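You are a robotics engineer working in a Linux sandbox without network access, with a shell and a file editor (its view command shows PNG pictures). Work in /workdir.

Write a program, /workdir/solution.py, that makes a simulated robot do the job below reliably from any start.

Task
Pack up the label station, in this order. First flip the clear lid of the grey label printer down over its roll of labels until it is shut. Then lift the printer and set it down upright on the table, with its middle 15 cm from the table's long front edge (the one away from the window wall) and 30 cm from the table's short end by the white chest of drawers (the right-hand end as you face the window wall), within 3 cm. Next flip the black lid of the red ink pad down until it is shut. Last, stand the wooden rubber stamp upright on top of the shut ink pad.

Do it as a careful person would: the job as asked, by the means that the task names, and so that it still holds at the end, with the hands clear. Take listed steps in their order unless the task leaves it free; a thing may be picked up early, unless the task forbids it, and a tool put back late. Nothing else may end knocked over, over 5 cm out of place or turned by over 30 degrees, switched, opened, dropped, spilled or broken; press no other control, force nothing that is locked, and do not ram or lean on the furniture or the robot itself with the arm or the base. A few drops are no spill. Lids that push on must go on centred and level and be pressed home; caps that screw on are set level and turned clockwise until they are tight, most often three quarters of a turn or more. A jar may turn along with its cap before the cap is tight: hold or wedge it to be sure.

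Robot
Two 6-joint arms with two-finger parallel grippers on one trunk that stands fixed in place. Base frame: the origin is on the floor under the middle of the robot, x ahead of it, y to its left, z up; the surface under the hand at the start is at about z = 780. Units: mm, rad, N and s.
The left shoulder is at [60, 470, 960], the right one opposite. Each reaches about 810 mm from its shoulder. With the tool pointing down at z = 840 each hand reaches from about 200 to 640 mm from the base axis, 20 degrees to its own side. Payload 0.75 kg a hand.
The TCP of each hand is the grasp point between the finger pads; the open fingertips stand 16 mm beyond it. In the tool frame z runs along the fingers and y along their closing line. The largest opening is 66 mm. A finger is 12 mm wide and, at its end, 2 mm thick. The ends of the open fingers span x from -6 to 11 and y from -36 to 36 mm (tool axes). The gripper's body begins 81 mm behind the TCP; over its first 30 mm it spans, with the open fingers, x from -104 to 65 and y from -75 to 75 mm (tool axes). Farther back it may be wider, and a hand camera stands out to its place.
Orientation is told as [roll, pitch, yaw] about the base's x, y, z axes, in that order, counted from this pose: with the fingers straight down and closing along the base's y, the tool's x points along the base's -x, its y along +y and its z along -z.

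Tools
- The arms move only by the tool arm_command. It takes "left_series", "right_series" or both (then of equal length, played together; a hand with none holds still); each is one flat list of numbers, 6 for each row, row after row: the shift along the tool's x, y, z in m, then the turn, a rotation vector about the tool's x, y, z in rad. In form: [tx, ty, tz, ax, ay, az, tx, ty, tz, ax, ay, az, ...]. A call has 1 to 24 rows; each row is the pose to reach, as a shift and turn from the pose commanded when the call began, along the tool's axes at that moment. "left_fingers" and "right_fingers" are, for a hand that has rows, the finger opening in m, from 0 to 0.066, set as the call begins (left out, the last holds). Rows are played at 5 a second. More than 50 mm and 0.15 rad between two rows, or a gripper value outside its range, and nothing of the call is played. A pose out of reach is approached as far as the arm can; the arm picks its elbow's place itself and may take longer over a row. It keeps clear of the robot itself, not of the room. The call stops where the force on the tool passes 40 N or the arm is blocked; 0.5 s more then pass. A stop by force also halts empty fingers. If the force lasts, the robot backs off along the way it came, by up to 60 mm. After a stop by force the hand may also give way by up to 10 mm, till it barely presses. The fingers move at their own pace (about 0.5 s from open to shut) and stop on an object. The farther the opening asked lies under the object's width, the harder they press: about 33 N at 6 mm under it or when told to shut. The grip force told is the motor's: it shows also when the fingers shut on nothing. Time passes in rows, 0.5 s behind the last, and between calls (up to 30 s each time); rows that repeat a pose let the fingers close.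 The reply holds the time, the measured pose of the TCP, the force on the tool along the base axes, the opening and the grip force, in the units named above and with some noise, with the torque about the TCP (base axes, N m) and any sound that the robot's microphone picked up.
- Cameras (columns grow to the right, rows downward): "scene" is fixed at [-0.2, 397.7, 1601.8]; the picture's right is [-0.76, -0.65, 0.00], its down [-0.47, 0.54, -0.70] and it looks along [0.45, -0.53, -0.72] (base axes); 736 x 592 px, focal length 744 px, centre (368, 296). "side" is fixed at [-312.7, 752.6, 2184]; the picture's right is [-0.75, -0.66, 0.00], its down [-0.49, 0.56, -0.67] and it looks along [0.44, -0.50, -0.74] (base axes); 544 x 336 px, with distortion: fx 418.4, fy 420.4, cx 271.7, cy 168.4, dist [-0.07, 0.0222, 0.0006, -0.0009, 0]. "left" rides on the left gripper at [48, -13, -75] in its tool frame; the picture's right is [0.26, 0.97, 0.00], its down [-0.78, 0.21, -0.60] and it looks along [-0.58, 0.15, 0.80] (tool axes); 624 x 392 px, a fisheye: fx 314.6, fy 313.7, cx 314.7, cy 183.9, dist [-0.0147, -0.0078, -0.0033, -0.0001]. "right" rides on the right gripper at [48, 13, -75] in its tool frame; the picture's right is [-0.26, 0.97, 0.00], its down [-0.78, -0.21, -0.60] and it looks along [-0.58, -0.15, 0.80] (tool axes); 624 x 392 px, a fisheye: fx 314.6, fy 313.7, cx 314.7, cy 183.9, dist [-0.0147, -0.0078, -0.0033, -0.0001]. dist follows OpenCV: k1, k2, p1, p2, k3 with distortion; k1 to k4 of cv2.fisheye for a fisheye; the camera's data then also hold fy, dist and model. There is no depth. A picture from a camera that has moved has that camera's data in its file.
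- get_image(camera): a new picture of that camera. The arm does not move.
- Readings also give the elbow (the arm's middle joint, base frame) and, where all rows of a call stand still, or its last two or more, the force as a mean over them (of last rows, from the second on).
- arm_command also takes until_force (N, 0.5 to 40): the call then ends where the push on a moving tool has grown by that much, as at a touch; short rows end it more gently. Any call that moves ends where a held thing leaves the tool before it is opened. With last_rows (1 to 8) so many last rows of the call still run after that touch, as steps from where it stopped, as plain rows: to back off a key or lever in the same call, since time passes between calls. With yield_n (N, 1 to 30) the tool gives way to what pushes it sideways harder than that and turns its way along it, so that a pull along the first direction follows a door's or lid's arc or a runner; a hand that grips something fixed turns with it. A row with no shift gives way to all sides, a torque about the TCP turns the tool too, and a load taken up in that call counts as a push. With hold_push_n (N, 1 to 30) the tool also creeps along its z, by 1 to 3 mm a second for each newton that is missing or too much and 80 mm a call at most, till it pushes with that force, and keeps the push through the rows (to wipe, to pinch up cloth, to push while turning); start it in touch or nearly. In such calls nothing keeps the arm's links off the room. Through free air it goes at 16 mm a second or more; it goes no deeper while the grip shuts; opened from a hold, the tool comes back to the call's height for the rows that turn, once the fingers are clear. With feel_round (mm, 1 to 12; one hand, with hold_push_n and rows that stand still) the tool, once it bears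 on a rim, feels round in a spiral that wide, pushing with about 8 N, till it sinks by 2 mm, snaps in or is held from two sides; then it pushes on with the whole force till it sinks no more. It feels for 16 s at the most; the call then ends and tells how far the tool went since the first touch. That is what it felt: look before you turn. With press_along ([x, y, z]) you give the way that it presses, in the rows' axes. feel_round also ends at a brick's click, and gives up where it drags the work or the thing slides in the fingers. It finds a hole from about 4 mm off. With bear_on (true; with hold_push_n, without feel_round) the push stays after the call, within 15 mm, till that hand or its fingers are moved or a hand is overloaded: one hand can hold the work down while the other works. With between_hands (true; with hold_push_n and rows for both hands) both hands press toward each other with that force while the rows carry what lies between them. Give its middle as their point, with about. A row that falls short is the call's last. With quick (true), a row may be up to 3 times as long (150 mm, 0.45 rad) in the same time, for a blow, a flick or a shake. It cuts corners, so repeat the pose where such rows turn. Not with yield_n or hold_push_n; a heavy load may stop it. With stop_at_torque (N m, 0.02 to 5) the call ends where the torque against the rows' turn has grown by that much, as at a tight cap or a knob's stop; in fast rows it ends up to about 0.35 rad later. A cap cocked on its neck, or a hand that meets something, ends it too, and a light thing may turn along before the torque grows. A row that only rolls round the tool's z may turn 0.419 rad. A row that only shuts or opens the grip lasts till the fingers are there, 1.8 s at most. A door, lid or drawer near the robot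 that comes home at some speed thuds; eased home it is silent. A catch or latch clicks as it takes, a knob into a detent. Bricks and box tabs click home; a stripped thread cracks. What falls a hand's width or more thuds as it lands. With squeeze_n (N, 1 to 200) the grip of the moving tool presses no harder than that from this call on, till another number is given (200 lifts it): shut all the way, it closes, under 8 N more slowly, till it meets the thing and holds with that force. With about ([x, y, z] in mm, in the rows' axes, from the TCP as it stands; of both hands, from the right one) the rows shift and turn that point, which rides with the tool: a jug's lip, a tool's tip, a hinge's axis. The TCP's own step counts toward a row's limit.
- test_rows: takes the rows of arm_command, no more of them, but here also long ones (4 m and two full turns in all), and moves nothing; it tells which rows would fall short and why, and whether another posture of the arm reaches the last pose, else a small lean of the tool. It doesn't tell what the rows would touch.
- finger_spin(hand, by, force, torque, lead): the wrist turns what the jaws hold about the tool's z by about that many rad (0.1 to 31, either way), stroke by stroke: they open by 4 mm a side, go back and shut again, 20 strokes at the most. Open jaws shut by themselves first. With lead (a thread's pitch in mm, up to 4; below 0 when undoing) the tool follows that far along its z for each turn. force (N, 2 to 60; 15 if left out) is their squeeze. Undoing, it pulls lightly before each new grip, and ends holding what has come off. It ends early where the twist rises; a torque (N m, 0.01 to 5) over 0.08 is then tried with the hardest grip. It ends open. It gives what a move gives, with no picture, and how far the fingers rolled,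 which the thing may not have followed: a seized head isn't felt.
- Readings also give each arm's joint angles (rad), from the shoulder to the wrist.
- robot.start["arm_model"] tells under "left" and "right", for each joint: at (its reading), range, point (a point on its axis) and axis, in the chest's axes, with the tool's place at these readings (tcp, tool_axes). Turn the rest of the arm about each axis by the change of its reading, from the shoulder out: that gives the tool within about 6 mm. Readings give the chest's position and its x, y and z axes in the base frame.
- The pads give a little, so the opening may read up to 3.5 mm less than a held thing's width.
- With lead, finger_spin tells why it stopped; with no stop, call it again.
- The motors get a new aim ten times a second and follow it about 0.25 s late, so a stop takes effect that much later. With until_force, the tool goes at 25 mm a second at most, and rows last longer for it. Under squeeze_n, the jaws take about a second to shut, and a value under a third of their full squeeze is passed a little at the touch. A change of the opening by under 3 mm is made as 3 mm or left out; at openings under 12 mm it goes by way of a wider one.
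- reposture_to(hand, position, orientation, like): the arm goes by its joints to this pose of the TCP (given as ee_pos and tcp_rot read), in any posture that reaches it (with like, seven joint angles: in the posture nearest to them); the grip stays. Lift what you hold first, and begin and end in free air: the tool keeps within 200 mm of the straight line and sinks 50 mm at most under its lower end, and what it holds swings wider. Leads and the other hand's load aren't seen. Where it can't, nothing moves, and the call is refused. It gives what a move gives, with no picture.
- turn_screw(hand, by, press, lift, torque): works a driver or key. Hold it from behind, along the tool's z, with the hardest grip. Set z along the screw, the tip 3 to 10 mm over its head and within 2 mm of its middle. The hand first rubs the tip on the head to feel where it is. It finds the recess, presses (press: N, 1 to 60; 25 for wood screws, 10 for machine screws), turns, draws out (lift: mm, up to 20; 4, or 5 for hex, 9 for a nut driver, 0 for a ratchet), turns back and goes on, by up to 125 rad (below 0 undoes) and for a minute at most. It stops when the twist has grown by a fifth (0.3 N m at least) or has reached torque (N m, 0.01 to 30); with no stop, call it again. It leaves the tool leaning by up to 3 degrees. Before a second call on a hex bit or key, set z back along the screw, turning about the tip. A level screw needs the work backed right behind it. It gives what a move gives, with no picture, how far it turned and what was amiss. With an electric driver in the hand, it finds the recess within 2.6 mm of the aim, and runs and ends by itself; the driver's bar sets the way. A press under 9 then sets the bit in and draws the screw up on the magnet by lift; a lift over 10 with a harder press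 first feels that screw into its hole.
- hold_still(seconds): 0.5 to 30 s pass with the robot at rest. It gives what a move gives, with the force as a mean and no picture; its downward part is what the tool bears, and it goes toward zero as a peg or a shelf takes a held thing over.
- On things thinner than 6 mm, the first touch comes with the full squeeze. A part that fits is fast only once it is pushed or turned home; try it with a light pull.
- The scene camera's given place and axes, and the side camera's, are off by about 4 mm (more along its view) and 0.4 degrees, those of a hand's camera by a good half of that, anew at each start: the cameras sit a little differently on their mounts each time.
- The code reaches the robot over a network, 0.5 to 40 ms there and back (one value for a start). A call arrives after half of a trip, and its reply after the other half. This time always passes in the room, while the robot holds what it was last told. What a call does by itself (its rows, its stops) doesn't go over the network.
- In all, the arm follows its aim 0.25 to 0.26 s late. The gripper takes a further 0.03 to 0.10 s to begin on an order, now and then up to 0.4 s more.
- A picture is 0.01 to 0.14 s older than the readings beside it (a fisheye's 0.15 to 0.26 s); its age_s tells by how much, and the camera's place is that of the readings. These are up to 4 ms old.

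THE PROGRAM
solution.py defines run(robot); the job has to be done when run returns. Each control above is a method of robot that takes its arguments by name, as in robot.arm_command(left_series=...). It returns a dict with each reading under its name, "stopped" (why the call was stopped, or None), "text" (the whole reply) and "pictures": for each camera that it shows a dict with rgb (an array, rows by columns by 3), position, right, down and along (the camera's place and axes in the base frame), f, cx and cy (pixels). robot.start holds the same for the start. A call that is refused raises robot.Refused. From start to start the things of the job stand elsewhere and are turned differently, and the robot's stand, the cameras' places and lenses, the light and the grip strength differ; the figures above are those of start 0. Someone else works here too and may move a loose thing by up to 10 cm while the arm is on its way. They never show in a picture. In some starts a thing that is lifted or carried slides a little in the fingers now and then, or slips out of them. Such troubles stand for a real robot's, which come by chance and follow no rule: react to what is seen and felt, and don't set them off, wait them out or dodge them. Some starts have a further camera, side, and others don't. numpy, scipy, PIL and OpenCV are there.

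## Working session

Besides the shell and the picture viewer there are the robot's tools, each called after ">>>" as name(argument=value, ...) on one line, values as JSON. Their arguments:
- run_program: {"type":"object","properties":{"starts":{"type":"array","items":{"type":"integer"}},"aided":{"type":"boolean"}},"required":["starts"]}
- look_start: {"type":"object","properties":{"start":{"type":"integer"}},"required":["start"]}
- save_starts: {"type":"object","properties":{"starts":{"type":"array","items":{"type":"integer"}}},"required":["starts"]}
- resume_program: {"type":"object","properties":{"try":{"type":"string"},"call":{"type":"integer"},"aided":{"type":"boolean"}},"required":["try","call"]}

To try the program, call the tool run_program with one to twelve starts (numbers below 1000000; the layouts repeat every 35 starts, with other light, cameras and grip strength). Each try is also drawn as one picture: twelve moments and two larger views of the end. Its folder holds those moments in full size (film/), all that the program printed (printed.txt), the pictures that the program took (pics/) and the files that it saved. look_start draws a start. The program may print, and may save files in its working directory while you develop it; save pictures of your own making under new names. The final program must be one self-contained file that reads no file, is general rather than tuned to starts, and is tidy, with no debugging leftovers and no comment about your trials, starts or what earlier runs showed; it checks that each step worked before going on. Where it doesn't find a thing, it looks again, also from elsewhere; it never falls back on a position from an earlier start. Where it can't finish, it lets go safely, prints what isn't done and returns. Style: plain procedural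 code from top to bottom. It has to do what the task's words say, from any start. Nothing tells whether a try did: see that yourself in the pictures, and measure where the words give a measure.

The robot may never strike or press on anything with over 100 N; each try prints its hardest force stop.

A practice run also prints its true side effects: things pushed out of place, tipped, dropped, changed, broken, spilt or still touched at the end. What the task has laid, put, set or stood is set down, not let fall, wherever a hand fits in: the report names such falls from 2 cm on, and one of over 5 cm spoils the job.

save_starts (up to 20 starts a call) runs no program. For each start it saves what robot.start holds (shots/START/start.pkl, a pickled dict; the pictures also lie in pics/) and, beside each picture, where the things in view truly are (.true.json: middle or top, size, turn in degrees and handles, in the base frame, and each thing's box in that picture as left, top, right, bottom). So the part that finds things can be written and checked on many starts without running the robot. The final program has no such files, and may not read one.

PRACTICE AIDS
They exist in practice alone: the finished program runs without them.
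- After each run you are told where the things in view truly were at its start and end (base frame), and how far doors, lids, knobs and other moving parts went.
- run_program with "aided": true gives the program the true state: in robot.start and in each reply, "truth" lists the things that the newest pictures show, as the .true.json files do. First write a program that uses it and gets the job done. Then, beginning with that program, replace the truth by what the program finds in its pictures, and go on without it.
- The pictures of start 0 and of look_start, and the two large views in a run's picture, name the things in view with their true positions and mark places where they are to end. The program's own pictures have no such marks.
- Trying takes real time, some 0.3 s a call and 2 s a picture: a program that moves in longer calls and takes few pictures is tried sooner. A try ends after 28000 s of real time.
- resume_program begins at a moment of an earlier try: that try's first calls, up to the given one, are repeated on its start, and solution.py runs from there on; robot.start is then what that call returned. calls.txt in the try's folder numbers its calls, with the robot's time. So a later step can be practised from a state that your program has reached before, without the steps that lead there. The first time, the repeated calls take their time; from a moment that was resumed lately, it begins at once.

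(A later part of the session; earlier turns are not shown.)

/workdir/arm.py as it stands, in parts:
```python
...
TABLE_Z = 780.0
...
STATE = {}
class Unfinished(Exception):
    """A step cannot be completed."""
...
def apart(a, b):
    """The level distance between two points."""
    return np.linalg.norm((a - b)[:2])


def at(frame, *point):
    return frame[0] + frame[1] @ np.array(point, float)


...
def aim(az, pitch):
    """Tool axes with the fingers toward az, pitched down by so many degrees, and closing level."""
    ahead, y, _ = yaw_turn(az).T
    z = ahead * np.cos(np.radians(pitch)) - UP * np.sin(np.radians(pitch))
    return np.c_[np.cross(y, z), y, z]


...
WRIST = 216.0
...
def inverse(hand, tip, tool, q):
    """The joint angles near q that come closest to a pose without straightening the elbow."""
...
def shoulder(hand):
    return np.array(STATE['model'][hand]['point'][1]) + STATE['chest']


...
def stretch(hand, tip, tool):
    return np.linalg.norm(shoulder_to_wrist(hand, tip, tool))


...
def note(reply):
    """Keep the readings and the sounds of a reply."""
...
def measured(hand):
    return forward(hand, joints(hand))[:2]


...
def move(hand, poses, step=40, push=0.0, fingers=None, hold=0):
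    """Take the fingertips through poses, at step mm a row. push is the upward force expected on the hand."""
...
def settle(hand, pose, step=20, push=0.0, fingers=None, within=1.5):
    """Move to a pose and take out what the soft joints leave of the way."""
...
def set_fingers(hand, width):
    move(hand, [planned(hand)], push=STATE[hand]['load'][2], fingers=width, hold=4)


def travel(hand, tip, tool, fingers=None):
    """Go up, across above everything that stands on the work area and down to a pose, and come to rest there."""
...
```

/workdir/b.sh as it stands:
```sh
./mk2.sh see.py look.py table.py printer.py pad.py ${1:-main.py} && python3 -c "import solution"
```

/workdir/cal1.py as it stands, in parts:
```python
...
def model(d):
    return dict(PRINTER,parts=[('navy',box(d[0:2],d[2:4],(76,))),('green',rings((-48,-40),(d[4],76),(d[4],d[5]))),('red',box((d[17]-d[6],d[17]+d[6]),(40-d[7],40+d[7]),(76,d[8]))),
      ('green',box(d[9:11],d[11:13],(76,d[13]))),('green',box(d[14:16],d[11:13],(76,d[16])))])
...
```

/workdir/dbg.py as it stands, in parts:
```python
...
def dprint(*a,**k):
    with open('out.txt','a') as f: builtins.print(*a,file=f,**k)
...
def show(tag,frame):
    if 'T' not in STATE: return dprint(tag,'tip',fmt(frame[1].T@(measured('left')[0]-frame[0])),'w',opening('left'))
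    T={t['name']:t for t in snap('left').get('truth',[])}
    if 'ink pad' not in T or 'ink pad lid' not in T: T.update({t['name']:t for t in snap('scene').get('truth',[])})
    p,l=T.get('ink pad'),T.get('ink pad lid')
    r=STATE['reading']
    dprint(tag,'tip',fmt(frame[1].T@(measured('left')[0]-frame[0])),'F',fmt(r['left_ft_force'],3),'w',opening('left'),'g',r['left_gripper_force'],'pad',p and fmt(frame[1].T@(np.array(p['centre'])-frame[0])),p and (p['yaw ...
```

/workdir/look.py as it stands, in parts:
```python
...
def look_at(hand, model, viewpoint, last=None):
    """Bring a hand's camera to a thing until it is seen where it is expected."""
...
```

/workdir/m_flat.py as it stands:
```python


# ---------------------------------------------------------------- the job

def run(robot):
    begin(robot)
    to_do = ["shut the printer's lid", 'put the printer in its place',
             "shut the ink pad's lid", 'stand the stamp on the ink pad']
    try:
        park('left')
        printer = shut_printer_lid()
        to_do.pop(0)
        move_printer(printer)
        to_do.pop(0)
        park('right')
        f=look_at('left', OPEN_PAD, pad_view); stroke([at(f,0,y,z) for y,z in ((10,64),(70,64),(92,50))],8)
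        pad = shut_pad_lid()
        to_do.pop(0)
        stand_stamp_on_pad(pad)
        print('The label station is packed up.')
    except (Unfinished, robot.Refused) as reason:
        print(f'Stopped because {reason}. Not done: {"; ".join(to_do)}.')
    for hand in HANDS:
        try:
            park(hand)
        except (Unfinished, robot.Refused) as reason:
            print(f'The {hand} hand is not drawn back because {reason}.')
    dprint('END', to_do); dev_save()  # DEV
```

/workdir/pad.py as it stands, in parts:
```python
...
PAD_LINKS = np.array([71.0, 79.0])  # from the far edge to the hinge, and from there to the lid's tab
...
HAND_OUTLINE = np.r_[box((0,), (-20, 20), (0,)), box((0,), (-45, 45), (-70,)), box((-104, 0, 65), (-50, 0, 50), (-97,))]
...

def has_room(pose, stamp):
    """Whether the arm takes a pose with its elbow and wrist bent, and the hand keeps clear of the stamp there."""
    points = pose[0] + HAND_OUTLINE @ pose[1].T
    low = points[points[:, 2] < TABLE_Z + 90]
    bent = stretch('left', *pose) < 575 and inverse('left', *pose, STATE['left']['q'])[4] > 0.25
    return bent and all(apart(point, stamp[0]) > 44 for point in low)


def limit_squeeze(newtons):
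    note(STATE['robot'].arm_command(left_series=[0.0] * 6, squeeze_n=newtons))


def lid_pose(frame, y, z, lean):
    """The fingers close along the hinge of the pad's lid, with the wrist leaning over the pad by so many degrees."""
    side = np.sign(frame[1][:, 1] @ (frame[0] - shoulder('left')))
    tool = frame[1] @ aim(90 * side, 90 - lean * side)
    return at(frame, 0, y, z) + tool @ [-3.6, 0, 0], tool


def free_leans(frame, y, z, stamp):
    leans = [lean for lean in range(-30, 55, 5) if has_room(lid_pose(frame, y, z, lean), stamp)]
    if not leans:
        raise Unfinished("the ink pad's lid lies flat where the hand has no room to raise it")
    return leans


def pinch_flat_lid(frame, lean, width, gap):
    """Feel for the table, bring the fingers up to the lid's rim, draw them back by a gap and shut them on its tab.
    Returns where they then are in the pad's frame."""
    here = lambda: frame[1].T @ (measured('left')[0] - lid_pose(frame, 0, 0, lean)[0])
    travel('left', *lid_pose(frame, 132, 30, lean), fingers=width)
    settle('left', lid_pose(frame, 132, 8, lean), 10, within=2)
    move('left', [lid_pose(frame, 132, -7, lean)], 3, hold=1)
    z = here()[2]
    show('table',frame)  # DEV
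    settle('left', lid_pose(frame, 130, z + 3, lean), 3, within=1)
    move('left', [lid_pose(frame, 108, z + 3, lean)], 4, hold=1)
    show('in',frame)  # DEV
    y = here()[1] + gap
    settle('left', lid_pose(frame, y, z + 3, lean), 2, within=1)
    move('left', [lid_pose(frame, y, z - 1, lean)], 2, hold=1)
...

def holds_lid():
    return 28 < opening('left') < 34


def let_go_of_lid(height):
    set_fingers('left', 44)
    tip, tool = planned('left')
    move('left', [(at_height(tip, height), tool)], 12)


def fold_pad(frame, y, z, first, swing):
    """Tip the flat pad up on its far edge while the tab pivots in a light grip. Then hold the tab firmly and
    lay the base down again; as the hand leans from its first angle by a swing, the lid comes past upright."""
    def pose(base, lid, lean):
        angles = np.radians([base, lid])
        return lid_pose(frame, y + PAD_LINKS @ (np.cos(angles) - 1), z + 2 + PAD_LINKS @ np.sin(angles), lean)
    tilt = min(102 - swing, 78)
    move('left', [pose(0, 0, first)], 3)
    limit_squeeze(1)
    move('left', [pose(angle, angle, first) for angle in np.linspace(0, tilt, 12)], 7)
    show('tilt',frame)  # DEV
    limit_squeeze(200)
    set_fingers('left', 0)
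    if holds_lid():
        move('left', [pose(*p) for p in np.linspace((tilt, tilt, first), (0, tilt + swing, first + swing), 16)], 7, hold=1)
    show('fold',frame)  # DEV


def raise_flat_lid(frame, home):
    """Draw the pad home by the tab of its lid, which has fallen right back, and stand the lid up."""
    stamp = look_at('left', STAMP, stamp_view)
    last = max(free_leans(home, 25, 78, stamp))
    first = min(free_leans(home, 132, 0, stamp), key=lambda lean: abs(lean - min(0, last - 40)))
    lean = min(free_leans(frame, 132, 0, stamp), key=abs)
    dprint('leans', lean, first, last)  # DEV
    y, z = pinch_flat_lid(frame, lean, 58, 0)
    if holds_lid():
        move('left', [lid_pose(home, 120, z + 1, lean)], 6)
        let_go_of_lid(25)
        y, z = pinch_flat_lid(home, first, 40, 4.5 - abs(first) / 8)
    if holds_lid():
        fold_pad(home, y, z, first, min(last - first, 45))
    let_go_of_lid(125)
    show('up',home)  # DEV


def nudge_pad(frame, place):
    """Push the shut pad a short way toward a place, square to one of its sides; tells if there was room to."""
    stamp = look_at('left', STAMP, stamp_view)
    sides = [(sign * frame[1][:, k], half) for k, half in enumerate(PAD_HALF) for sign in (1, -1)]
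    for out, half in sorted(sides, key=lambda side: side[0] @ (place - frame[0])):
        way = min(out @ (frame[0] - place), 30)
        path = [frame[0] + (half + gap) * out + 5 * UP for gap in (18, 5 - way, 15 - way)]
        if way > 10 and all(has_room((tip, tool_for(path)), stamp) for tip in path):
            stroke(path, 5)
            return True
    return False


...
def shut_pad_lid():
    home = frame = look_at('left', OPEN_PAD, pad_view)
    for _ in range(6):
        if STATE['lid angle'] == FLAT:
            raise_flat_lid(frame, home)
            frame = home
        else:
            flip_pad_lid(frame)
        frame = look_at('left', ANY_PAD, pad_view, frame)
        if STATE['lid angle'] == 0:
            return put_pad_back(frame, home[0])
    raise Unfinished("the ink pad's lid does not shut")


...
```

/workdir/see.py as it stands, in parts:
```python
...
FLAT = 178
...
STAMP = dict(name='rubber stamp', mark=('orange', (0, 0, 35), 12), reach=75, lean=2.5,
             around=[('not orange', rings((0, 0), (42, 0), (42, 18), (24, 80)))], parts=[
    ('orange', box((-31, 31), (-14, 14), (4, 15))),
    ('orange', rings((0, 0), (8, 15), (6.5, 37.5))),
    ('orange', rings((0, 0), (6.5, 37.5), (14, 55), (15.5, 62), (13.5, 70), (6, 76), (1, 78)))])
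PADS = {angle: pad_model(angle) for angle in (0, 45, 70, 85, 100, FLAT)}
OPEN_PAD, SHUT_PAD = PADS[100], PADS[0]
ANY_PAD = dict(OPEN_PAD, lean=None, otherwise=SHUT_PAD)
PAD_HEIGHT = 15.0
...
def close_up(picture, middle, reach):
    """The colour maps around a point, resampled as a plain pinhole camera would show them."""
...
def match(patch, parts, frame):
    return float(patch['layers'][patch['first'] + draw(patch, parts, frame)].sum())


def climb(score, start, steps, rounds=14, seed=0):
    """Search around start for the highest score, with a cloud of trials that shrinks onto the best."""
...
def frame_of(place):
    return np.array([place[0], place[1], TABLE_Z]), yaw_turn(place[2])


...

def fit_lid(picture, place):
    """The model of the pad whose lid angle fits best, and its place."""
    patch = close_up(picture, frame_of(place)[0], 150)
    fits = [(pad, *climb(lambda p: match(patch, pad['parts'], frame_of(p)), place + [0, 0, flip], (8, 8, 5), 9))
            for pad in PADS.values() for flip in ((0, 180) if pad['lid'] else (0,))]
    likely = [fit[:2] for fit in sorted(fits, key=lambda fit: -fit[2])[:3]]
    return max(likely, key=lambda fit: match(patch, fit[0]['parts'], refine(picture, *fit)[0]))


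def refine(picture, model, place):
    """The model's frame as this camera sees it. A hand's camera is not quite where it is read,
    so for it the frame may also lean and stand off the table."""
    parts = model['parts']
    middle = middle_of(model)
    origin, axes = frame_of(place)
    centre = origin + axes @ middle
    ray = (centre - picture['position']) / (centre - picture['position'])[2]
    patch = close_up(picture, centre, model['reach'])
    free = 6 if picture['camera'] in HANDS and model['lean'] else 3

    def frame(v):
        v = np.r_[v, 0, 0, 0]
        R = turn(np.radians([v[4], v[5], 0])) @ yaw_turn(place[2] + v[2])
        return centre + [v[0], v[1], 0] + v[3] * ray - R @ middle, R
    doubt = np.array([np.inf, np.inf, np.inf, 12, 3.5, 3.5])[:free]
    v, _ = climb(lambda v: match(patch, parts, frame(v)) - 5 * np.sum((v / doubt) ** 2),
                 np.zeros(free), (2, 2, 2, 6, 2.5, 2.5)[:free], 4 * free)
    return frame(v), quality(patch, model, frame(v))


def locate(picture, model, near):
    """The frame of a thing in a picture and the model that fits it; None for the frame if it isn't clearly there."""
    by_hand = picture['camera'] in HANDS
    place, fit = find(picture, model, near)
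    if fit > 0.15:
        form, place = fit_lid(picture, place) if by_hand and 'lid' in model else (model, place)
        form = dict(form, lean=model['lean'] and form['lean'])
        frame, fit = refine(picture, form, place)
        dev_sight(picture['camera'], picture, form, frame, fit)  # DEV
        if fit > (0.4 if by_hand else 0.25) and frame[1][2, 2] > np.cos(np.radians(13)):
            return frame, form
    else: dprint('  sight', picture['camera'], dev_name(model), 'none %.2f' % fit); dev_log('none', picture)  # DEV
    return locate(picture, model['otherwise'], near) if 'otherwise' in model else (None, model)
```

View /workdir/v/a.png

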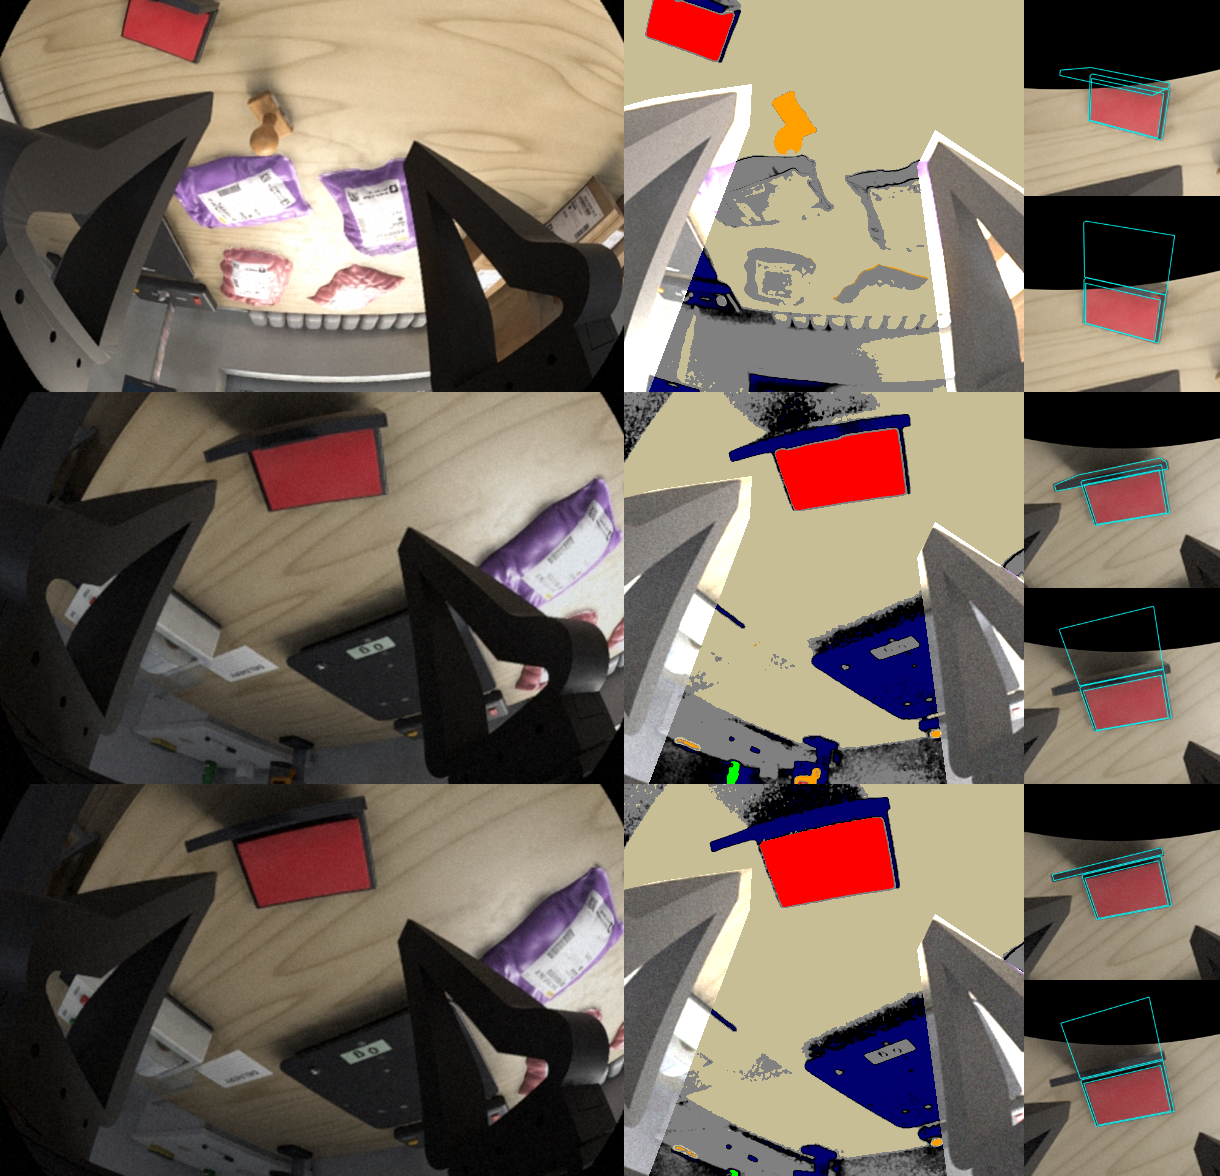

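```bash
cd /workdir && python3 - <<'E'
s=open('see.py').read()
old=s[s.index('def fit_lid'):s.index('def refine')]
new='''def fit_lid(picture, place, expected):
    """The model of the pad whose lid angle fits best, and its place. The expected angle is favoured, since a
    shadow can pass for a lid."""
    patch = close_up(picture, frame_of(place)[0], 150)
    favour = lambda pad: 1.25 if pad['lid'] == expected else 1
    fits = [(pad, *climb(lambda p: match(patch, pad['parts'], frame_of(p)), place + [0, 0, flip], (8, 8, 5), 9))
            for pad in PADS.values() for flip in ((0, 180) if pad['lid'] else (0,))]
    likely = [fit[:2] for fit in sorted(fits, key=lambda fit: -favour(fit[0]) * fit[2])[:3]]
    return max(likely, key=lambda fit: favour(fit[0]) * match(patch, fit[0]['parts'], refine(picture, *fit)[0]))


'''
s=s.replace(old,new)
s=s.replace("        form, place = fit_lid(picture, place) if by_hand and 'lid' in model else (model, place)\n",
"""        form = model
        if by_hand and 'lid' in model:
            form, place = fit_lid(picture, place, model.get('expected'))
""")
s=s.replace("""OPEN_PAD, SHUT_PAD = PADS[100], PADS[0]
ANY_PAD = dict(OPEN_PAD, lean=None, otherwise=SHUT_PAD)""","""OPEN_PAD, SHUT_PAD = dict(PADS[100], expected=100), PADS[0]
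ANY_PAD = dict(PADS[100], lean=None, otherwise=SHUT_PAD)""")
open('see.py','w').write(s)
s=open('pad.py').read()
old=s[s.index('def has_room'):s.index('def holds_lid')]
new='''def has_room(pose, stamp):
    """Whether the arm takes a pose with elbow and wrist bent, clear of the robot's body and of the stamp."""
    tip, tool = pose
    bent = stretch('left', *pose) < 578 and inverse('left', *pose, STATE['left']['q'])[4] > 0.25
    low = [point for point in tip + HAND_OUTLINE @ tool.T if point[2] < TABLE_Z + 90]
    return bent and (tip - WRIST * tool[:, 2])[0] > 210 and all(apart(point, stamp[0]) > 44 for point in low)


def limit_squeeze(newtons):
    note(STATE['robot'].arm_command(left_series=[0.0] * 6, squeeze_n=newtons))


def lid_pose(frame, y, z, lean):
    """The fingers close along the hinge of the pad's lid, with the wrist leaning over the pad by so many degrees."""
    tool = frame[1] @ aim(90 * STATE['lid side'], 90 - lean * STATE['lid side'])
    return at(frame, 0, y, z) + tool @ [-3.6, 0, 0], tool


def free_leans(frame, y, z, stamp):
    leans = [lean for lean in range(-30, 55, 5) if has_room(lid_pose(frame, y, z, lean), stamp)]
    if not leans:
        raise Unfinished("the ink pad's lid lies flat where the hand has no room to raise it")
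    return leans


def pinch_flat_lid(frame, lean, width, gap):
    """Feel for the table, bring the fingers up to the lid's rim, draw them back by a gap and shut them on its tab.
    Returns where they then are in the pad's frame."""
    here = lambda: frame[1].T @ (measured('left')[0] - lid_pose(frame, 0, 0, lean)[0])
    travel('left', *lid_pose(frame, 132, 30, lean), fingers=width)
    settle('left', lid_pose(frame, 132, 14, lean), 10, within=1.5)
    for z in range(8, -13, -4):
        if move('left', [lid_pose(frame, 132, z, lean)], 3, hold=1) or here()[2] > z + 4.5:
            break
    z = here()[2]
    show('table',frame)  # DEV
    settle('left', lid_pose(frame, 130, z + 3, lean), 3, within=1)
    move('left', [lid_pose(frame, 106, z + 3, lean)], 4, hold=1)
    show('in',frame)  # DEV
    y = here()[1] + gap
    settle('left', lid_pose(frame, y, z + 3, lean), 2, within=1)
    move('left', [lid_pose(frame, y, z - 1, lean)], 2, hold=1)
    set_fingers('left', 0)
    show('shut',frame)  # DEV
    return y, z


'''
s=s.replace(old,new)
s=s.replace("z + 2 + PAD_LINKS @ np.sin(angles)","z + 1 + PAD_LINKS @ np.sin(angles)")
s=s.replace("    tilt = min(102 - swing, 78)\n","    tilt = min(103 - swing, 70)\n")
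old=s[s.index('def raise_flat_lid'):s.index('def nudge_pad')]
new='''def raise_flat_lid(frame, home):
    """Draw the pad home by the tab of its lid, which has fallen right back, and stand the lid up.
    Tells if the tab was there."""
    stamp = look_at('left', STAMP, stamp_view)
    STATE['lid side'] = np.sign(home[1][:, 1] @ (home[0] - shoulder('left')))
    last = max(free_leans(home, 25, 78, stamp))
    first = min(free_leans(home, 132, 0, stamp), key=lambda lean: abs(lean - min(0, last - 40)))
    lean = min(free_leans(frame, 132, 0, stamp), key=abs)
    dprint('leans', lean, first, last)  # DEV
    _, z = pinch_flat_lid(frame, lean, 58, 0)
    found = holds_lid()
    if found:
        move('left', [lid_pose(home, 118, z + 1, lean)], 6)
        let_go_of_lid(25)
        y, z = pinch_flat_lid(home, first, 40, 3 - abs(first) / 10)
        if holds_lid():
            fold_pad(home, y, z, first, min(last - first, 45))
    let_go_of_lid(125)
    show('up',home)  # DEV
    return found


'''
s=s.replace(old,new)
s=s.replace('''        if STATE['lid angle'] == FLAT:
            raise_flat_lid(frame, home)
            frame = home''','''        if STATE['lid angle'] == FLAT and raise_flat_lid(frame, home):
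            frame = home''')
open('pad.py','w').write(s)
E
./b.sh m_flat.py
```

```text
(no output)
```

>>> run_program(starts=[5042,5043,5046,5047,5053,5063,5065], aided=true)

```text
start 5042: the program ran to its end; ended at 402 s after 297 calls; force stops 1, the hardest at 40 N; side effects: none; picture: runs/087_start5042/film.png
truly, at the start (base frame, mm): printer lid middle [559.0, -88.0, 890.0], turned to 105.0 degrees (shut 0.0, open 105.0); label printer middle [411.0, -88.0, 820.0], turned -90.0 degrees; sorting table top [656.0, 307.0, 780.0], turned -90.0 degrees; ink pad lid middle [363.0, 214.0, 822.0], turned to 100.3 degrees (shut 0.0, open 178.0); rubber stamp middle [272.0, 399.0, 819.0], turned -124.0 degrees; ink pad middle [323.0, 187.0, 787.0], turned -56.0 degrees; printer power switch middle [362.0, -48.0, 859.0], turned to -12.0 degrees (shut -12.0, open 12.0); mailing bag middle [615.0, 291.0, 793.0], turned -164.0 degrees; label roll middle [455.0, -88.0, 828.0], turned 0.0 degrees; print key middle [363.0, -128.0, 858.0], slid to -0.0 (shut 0.0, open 3.0); printer lid latch middle [398.0, -133.0, 864.0], slid to -0.0 (shut 0.0, open 6.0)
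truly, at the end (base frame, mm): printer lid middle [414.0, -197.0, 868.0], turned to 0.1 degrees (shut 0.0, open 105.0); label printer middle [359.0, -197.0, 820.0], turned -90.0 degrees; sorting table top [656.0, 307.0, 780.0], turned -90.0 degrees; ink pad lid middle [336.0, 207.0, 794.0], turned to -0.0 degrees (shut 0.0, open 178.0); rubber stamp middle [345.0, 213.0, 835.0], turned -152.0 degrees; ink pad middle [336.0, 206.0, 787.0], turned -48.0 degrees; printer lid latch middle [346.0, -242.0, 864.0], slid to -0.0 (shut 0.0, open 6.0); print key middle [311.0, -238.0, 858.0], slid to -0.0 (shut 0.0, open 3.0); printer power switch middle [310.0, -158.0, 859.0], turned to -12.0 degrees (shut -12.0, open 12.0); label roll middle [420.0, -197.0, 828.0], turned -180.0 degrees; mailing bag middle [647.0, 525.0, 795.0], turned -70.0 degrees; mailing bag middle [615.0, 291.0, 793.0], turned -164.0 degrees; delivery card middle [580.0, -210.0, 780.0], turned -90.0 degrees
truly, parts that move: printer lid turns from 0 (shut) to 105 (open) degrees: 105 at the start, -0 to 105 on the way, 0.1 at the end; ink pad lid turns from 0 (shut) to 178 (open) degrees: 100.3 at the start, -0 to 178 on the way, -0 at the end; printer power switch turns from -12 (shut) to 12 (open) degrees: -12 at the start, -12 to -12 on the way, -12 at the end; print key slides from 0 (shut) to 3 (open) mm: -0 at the start, -0 to -0 on the way, -0 at the end; printer lid latch slides from 0 (shut) to 6 (open) mm: -0 at the start, -0 to 3.2 on the way, -0 at the end; parcel scale tare button slides from 0 (shut) to 2 (open) mm: -0 at the start, -0 to -0 on the way, -0 at the end; clear key slides from 0 (shut) to 3 (open) mm: -0 at the start, -0 to -0 on the way, -0 at the end; booking dial turns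 from -45 (shut) to 45 (open) degrees: 45 at the start, 45 to 45 on the way, 45 at the end
The label station is packed up.

start 5043: the program ran to its end; ended at 314 s after 230 calls; force stops 0; side effects: none; picture: runs/087_start5043/film.png
truly, at the start (base frame, mm): printer lid middle [550.0, -68.0, 890.0], turned to 105.0 degrees (shut 0.0, open 105.0); label printer middle [402.0, -68.0, 820.0], turned -90.0 degrees; sorting table top [706.0, 307.0, 780.0], turned -90.0 degrees; ink pad lid middle [382.0, 201.0, 822.0], turned to 100.3 degrees (shut 0.0, open 178.0); rubber stamp middle [427.0, 405.0, 819.0], turned 173.0 degrees; ink pad middle [354.0, 161.0, 787.0], turned -36.0 degrees; printer power switch middle [353.0, -28.0, 859.0], turned to -12.0 degrees (shut -12.0, open 12.0); label roll middle [446.0, -68.0, 828.0], turned 0.0 degrees; print key middle [354.0, -108.0, 858.0], slid to -0.0 (shut 0.0, open 3.0); printer lid latch middle [389.0, -113.0, 864.0], slid to -0.0 (shut 0.0, open 6.0); mailing bag middle [665.0, 291.0, 793.0], turned -164.0 degrees
truly, at the end (base frame, mm): printer lid middle [480.0, -195.0, 868.0], turned to 0.2 degrees (shut 0.0, open 105.0); label printer middle [425.0, -195.0, 820.0], turned -90.0 degrees; sorting table top [706.0, 307.0, 780.0], turned -90.0 degrees; ink pad lid middle [347.0, 160.0, 794.0], turned to -0.0 degrees (shut 0.0, open 178.0); rubber stamp middle [342.0, 157.0, 835.0], turned 134.0 degrees; ink pad middle [346.0, 160.0, 787.0], turned -39.0 degrees; print key middle [377.0, -234.0, 858.0], slid to -0.0 (shut 0.0, open 3.0); printer lid latch middle [412.0, -240.0, 864.0], slid to -0.0 (shut 0.0, open 6.0); printer power switch middle [377.0, -154.0, 859.0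], turned to -12.0 degrees (shut -12.0, open 12.0); label roll middle [486.0, -193.0, 828.0], turned 180.0 degrees
truly, parts that move: printer lid turns from 0 (shut) to 105 (open) degrees: 105 at the start, -0 to 105 on the way, 0.2 at the end; ink pad lid turns from 0 (shut) to 178 (open) degrees: 100.3 at the start, -0 to 178 on the way, -0 at the end; printer power switch turns from -12 (shut) to 12 (open) degrees: -12 at the start, -12 to -12 on the way, -12 at the end; print key slides from 0 (shut) to 3 (open) mm: -0 at the start, -0 to -0 on the way, -0 at the end; printer lid latch slides from 0 (shut) to 6 (open) mm: -0 at the start, -0 to 2.5 on the way, -0 at the end; parcel scale tare button slides from 0 (shut) to 2 (open) mm: -0 at the start, -0 to -0 on the way, -0 at the end; clear key slides from 0 (shut) to 3 (open) mm: -0 at the start, -0 to -0 on the way, -0 at the end
The label station is packed up.

start 5046: the program ran to its end; ended at 170 s after 104 calls; force stops 0; side effects: none; picture: runs/087_start5046/film.png
truly, at the start (base frame, mm): printer lid middle [592.0, -71.0, 890.0], turned to 105.0 degrees (shut 0.0, open 105.0); label printer middle [444.0, -71.0, 820.0], turned -90.0 degrees; sorting table top [756.0, 258.0, 780.0], turned -90.0 degrees; ink pad lid middle [472.0, 38.0, 822.0], turned to 100.3 degrees (shut 0.0, open 178.0); rubber stamp middle [524.0, 258.0, 819.0], turned -112.0 degrees; ink pad middle [497.0, 79.0, 787.0], turned 149.0 degrees; printer power switch middle [395.0, -31.0, 859.0], turned to -12.0 degrees (shut -12.0, open 12.0); print key middle [396.0, -111.0, 858.0], slid to -0.0 (shut 0.0, open 3.0); printer lid latch middle [431.0, -116.0, 864.0], slid to -0.0 (shut 0.0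, open 6.0); label roll middle [488.0, -71.0, 828.0], turned 0.0 degrees
truly, at the end (base frame, mm): printer lid middle [528.0, -254.0, 868.0], turned to 0.3 degrees (shut 0.0, open 105.0); label printer middle [473.0, -255.0, 820.0], turned -89.0 degrees; sorting table top [756.0, 258.0, 780.0], turned -90.0 degrees; ink pad lid middle [460.0, 17.0, 784.0], turned to 178.0 degrees (shut 0.0, open 178.0); rubber stamp middle [524.0, 258.0, 819.0], turned -112.0 degrees; ink pad middle [497.0, 79.0, 787.0], turned 149.0 degrees; print key middle [425.0, -296.0, 858.0], slid to -0.0 (shut 0.0, open 3.0); printer lid latch middle [461.0, -300.0, 864.0], slid to -0.0 (shut 0.0, open 6.0); printer power switch middle [423.0, -216.0, 859.0], turned to -12.0 degrees (shut -12.0, open 12.0); label roll middle [516.0, -251.0, 828.0], turned 1.0 degrees
truly, parts that move: printer lid turns from 0 (shut) to 105 (open) degrees: 105 at the start, -0 to 105 on the way, 0.3 at the end; ink pad lid turns from 0 (shut) to 178 (open) degrees: 100.3 at the start, 100.3 to 178 on the way, 178 at the end; printer power switch turns from -12 (shut) to 12 (open) degrees: -12 at the start, -12 to -12 on the way, -12 at the end; print key slides from 0 (shut) to 3 (open) mm: -0 at the start, -0 to -0 on the way, -0 at the end; printer lid latch slides from 0 (shut) to 6 (open) mm: -0 at the start, -0 to 3.8 on the way, -0 at the end; parcel scale tare button slides from 0 (shut) to 2 (open) mm: -0 at the start, -0 to -0 on the way, -0 at the end; clear key slides from 0 (shut) to 3 (open) mm: -0 at the start, -0 to -0 on the way, -0 at the end
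Stopped because the ink pad's lid lies flat where the hand has no room to raise it. Not done: shut the ink pad's lid; stand the stamp on the ink pad.

start 5047: the program ran to its end; ended at 222 s after 146 calls; force stops 0; side effects: none; picture: runs/087_start5047/film.png
truly, at the start (base frame, mm): printer lid middle [498.0, -135.0, 890.0], turned to 105.0 degrees (shut 0.0, open 105.0); label printer middle [350.0, -135.0, 820.0], turned -90.0 degrees; sorting table top [656.0, 207.0, 780.0], turned -90.0 degrees; ink pad lid middle [337.0, 33.0, 822.0], turned to 100.3 degrees (shut 0.0, open 178.0); rubber stamp middle [346.0, 360.0, 819.0], turned 102.0 degrees; ink pad middle [381.0, 13.0, 787.0], turned 65.0 degrees; printer lid latch middle [337.0, -180.0, 864.0], slid to -0.0 (shut 0.0, open 6.0); print key middle [302.0, -175.0, 858.0], slid to -0.0 (shut 0.0, open 3.0); label roll middle [394.0, -135.0, 828.0], turned 0.0 degrees; printer power switch middle [301.0, -95.0, 859.0], turned to -12.0 degrees (shut -12.0, open 12.0); parcel scale tare button middle [605.0, -151.0, 809.0], slid to -0.0 (shut 0.0, open 2.0); delivery card middle [580.0, -310.0, 780.0], turned -90.0 degrees
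truly, at the end (base frame, mm): printer lid middle [433.0, -295.0, 868.0], turned to 0.3 degrees (shut 0.0, open 105.0); label printer middle [378.0, -295.0, 820.0], turned -90.0 degrees; sorting table top [656.0, 207.0, 780.0], turned -90.0 degrees; ink pad lid middle [383.0, 8.0, 794.0], turned to -0.0 degrees (shut 0.0, open 178.0); rubber stamp middle [382.0, 8.0, 835.0], turned 69.0 degrees; ink pad middle [384.0, 7.0, 787.0], turned 65.0 degrees; printer lid latch middle [365.0, -340.0, 864.0], slid to -0.0 (shut 0.0, open 6.0); print key middle [330.0, -334.0, 858.0], slid to -0.0 (shut 0.0, open 3.0); printer power switch middle [330.0, -254.0, 859.0], turned to -12.0 degrees (shut -12.0, open 12.0); label roll middle [433.0, -295.0, 828.0], turned 180.0 degrees; delivery card middle [580.0, -310.0, 780.0], turned -90.0 degrees; mailing bag middle [647.0, 425.0, 795.0], turned -70.0 degrees
truly, parts that move: printer lid turns from 0 (shut) to 105 (open) degrees: 105 at the start, -0 to 105 on the way, 0.3 at the end; ink pad lid turns from 0 (shut) to 178 (open) degrees: 100.3 at the start, -0 to 178 on the way, -0 at the end; printer lid latch slides from 0 (shut) to 6 (open) mm: -0 at the start, -0 to 1.3 on the way, -0 at the end; print key slides from 0 (shut) to 3 (open) mm: -0 at the start, -0 to -0 on the way, -0 at the end; printer power switch turns from -12 (shut) to 12 (open) degrees: -12 at the start, -12 to -12 on the way, -12 at the end; parcel scale tare button slides from 0 (shut) to 2 (open) mm: -0 at the start, -0 to -0 on the way, -0 at the end
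The label station is packed up.

start 5053: the program ran to its end; ended at 425 s after 269 calls; force stops 0; side effects: ink pad was pushed out of place; picture: runs/087_start5053/film.png
truly, at the start (base frame, mm): printer lid middle [465.0, -125.0, 890.0], turned to 105.0 degrees (shut 0.0, open 105.0); label printer middle [317.0, -125.0, 820.0], turned -90.0 degrees; sorting table top [656.0, 257.0, 780.0], turned -90.0 degrees; ink pad lid middle [431.0, 24.0, 822.0], turned to 100.3 degrees (shut 0.0, open 178.0); rubber stamp middle [283.0, 319.0, 819.0], turned -146.0 degrees; ink pad middle [407.0, 65.0, 787.0], turned -150.0 degrees; printer lid latch middle [304.0, -170.0, 864.0], slid to -0.0 (shut 0.0, open 6.0); print key middle [269.0, -165.0, 858.0], slid to -0.0 (shut 0.0, open 3.0); printer power switch middle [268.0, -85.0, 859.0], turned to -12.0 degrees (shut -12.0, open 12.0); label roll middle [361.0, -125.0, 828.0], turned 0.0 degrees; parcel scale tare button middle [605.0, -101.0, 809.0], slid to -0.0 (shut 0.0, open 2.0); delivery card middle [580.0, -260.0, 780.0], turned -90.0 degrees
truly, at the end (base frame, mm): printer lid middle [427.0, -251.0, 868.0], turned to -0.0 degrees (shut 0.0, open 105.0); label printer middle [372.0, -251.0, 820.0], turned -90.0 degrees; sorting table top [656.0, 257.0, 780.0], turned -90.0 degrees; ink pad lid middle [408.0, 98.0, 784.0], turned to 178.0 degrees (shut 0.0, open 178.0); rubber stamp middle [283.0, 319.0, 819.0], turned -146.0 degrees; ink pad middle [365.0, 155.0, 787.0], turned -143.0 degrees; printer lid latch middle [359.0, -296.0, 864.0], slid to -0.0 (shut 0.0, open 6.0); print key middle [324.0, -291.0, 858.0], slid to -0.0 (shut 0.0, open 3.0); printer power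 switch middle [323.0, -211.0, 859.0], turned to -12.0 degrees (shut -12.0, open 12.0); label roll middle [427.0, -251.0, 828.0], turned -180.0 degrees; mailing bag middle [647.0, 475.0, 795.0], turned -70.0 degrees; delivery card middle [580.0, -260.0, 780.0], turned -90.0 degrees
truly, parts that move: printer lid turns from 0 (shut) to 105 (open) degrees: 105 at the start, -0 to 105 on the way, -0 at the end; ink pad lid turns from 0 (shut) to 178 (open) degrees: 100.3 at the start, 100.3 to 178 on the way, 178 at the end; printer lid latch slides from 0 (shut) to 6 (open) mm: -0 at the start, -0 to 2.5 on the way, -0 at the end; print key slides from 0 (shut) to 3 (open) mm: -0 at the start, -0 to -0 on the way, -0 at the end; printer power switch turns from -12 (shut) to 12 (open) degrees: -12 at the start, -12 to -12 on the way, -12 at the end; parcel scale tare button slides from 0 (shut) to 2 (open) mm: -0 at the start, -0 to -0 on the way, -0 at the end
Stopped because the ink pad's lid does not shut. Not done: shut the ink pad's lid; stand the stamp on the ink pad.

start 5063: the program ran to its end; ended at 385 s after 225 calls; force stops 0; side effects: none; picture: runs/087_start5063/film.png
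truly, at the start (base frame, mm): printer lid middle [580.0, -172.0, 890.0], turned to 105.0 degrees (shut 0.0, open 105.0); label printer middle [432.0, -172.0, 820.0], turned -90.0 degrees; sorting table top [706.0, 208.0, 780.0], turned -90.0 degrees; ink pad lid middle [485.0, 78.0, 822.0], turned to 100.3 degrees (shut 0.0, open 178.0); rubber stamp middle [460.0, 239.0, 819.0], turned 94.0 degrees; ink pad middle [440.0, 59.0, 787.0], turned -67.0 degrees; print key middle [384.0, -212.0, 858.0], slid to -0.0 (shut 0.0, open 3.0); printer power switch middle [383.0, -132.0, 859.0], turned to -12.0 degrees (shut -12.0, open 12.0); printer lid latch middle [419.0, -217.0, 864.0], slid to -0.0 (shut 0.0, open 6.0); label roll middle [476.0, -172.0, 828.0], turned 0.0 degrees; mailing bag middle [665.0, 191.0, 793.0], turned -164.0 degrees
truly, at the end (base frame, mm): printer lid middle [479.0, -300.0, 868.0], turned to -0.0 degrees (shut 0.0, open 105.0); label printer middle [425.0, -302.0, 820.0], turned -88.0 degrees; sorting table top [706.0, 208.0, 780.0], turned -90.0 degrees; ink pad lid middle [439.0, 72.0, 794.0], turned to -0.0 degrees (shut 0.0, open 178.0); rubber stamp middle [450.0, 76.0, 835.0], turned 77.0 degrees; ink pad middle [439.0, 72.0, 787.0], turned -70.0 degrees; print key middle [378.0, -344.0, 858.0], slid to -0.0 (shut 0.0, open 3.0); printer lid latch middle [414.0, -348.0, 864.0], slid to -0.0 (shut 0.0, open 6.0); printer power switch middle [375.0, -264.0, 859.0], turned to -12.0 degrees (shut -12.0, open 12.0); label roll middle [486.0, -297.0, 828.0], turned -178.0 degrees; delivery card middle [630.0, -310.0, 780.0], turned -90.0 degrees
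truly, parts that move: printer lid turns from 0 (shut) to 105 (open) degrees: 105 at the start, -0 to 105 on the way, -0 at the end; ink pad lid turns from 0 (shut) to 178 (open) degrees: 100.3 at the start, -0 to 178 on the way, -0 at the end; print key slides from 0 (shut) to 3 (open) mm: -0 at the start, -0 to -0 on the way, -0 at the end; printer power switch turns from -12 (shut) to 12 (open) degrees: -12 at the start, -12 to -12 on the way, -12 at the end; printer lid latch slides from 0 (shut) to 6 (open) mm: -0 at the start, -0 to 2 on the way, -0 at the end; parcel scale tare button slides from 0 (shut) to 2 (open) mm: -0 at the start, -0 to -0 on the way, -0 at the end; clear key slides from 0 (shut) to 3 (open) mm: -0 at the start, -0 to -0 on the way, -0 at the end; booking dial turns from -45 (shut) to 45 (open) degrees: 45 at the start, 45 to 45 on the way, 45 at the end
The label station is packed up.

start 5065: the program ran to its end; ended at 489 s after 290 calls; force stops 0; side effects: ink pad was pushed out of place; picture: runs/087_start5065/film.png
truly, at the start (base frame, mm): printer lid middle [594.0, -93.0, 890.0], turned to 105.0 degrees (shut 0.0, open 105.0); label printer middle [446.0, -93.0, 820.0], turned -90.0 degrees; sorting table top [656.0, 208.0, 780.0], turned -90.0 degrees; ink pad lid middle [369.0, 21.0, 822.0], turned to 100.3 degrees (shut 0.0, open 178.0); rubber stamp middle [270.0, 193.0, 819.0], turned 54.0 degrees; ink pad middle [381.0, 68.0, 787.0], turned 166.0 degrees; print key middle [398.0, -133.0, 858.0], slid to -0.0 (shut 0.0, open 3.0); printer lid latch middle [433.0, -138.0, 864.0], slid to -0.0 (shut 0.0, open 6.0); printer power switch middle [397.0, -53.0, 859.0], turned to -12.0 degrees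 (shut -12.0, open 12.0); label roll middle [490.0, -93.0, 828.0], turned 0.0 degrees; mailing bag middle [615.0, 191.0, 793.0], turned -164.0 degrees; parcel scale tare button middle [605.0, -151.0, 809.0], slid to -0.0 (shut 0.0, open 2.0)
truly, at the end (base frame, mm): printer lid middle [434.0, -313.0, 868.0], turned to -0.0 degrees (shut 0.0, open 105.0); label printer middle [379.0, -315.0, 820.0], turned -88.0 degrees; sorting table top [656.0, 208.0, 780.0], turned -90.0 degrees; ink pad lid middle [388.0, 51.0, 784.0], turned to 178.0 degrees (shut 0.0, open 178.0); rubber stamp middle [270.0, 193.0, 819.0], turned 54.0 degrees; ink pad middle [405.0, 121.0, 787.0], turned 166.0 degrees; printer lid latch middle [369.0, -361.0, 864.0], slid to -0.0 (shut 0.0, open 6.0); print key middle [333.0, -357.0, 858.0], slid to -0.0 (shut 0.0, open 3.0); printer power switch middle [329.0, -277.0, 859.0], turned to -12.0 degrees (shut -12.0, open 12.0); label roll middle [440.0, -313.0, 828.0], turned -178.0 degrees; delivery card middle [580.0, -310.0, 780.0], turned -90.0 degrees; mailing bag middle [647.0, 425.0, 795.0], turned -70.0 degrees
truly, parts that move: printer lid turns from 0 (shut) to 105 (open) degrees: 105 at the start, -0 to 105 on the way, -0 at the end; ink pad lid turns from 0 (shut) to 178 (open) degrees: 100.3 at the start, 100.3 to 178 on the way, 178 at the end; print key slides from 0 (shut) to 3 (open) mm: -0 at the start, -0 to -0 on the way, -0 at the end; printer lid latch slides from 0 (shut) to 6 (open) mm: -0 at the start, -0 to 0.7 on the way, -0 at the end; printer power switch turns from -12 (shut) to 12 (open) degrees: -12 at the start, -12 to -12 on the way, -12 at the end; parcel scale tare button slides from 0 (shut) to 2 (open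) mm: -0 at the start, -0 to -0 on the way, -0 at the end; clear key slides from 0 (shut) to 3 (open) mm: -0 at the start, -0 to -0 on the way, -0 at the end; booking dial turns from -45 (shut) to 45 (open) degrees: 45 at the start, 45 to 45 on the way, 45 at the end
Stopped because the ink pad's lid does not shut. Not done: shut the ink pad's lid; stand the stamp on the ink pad.
```

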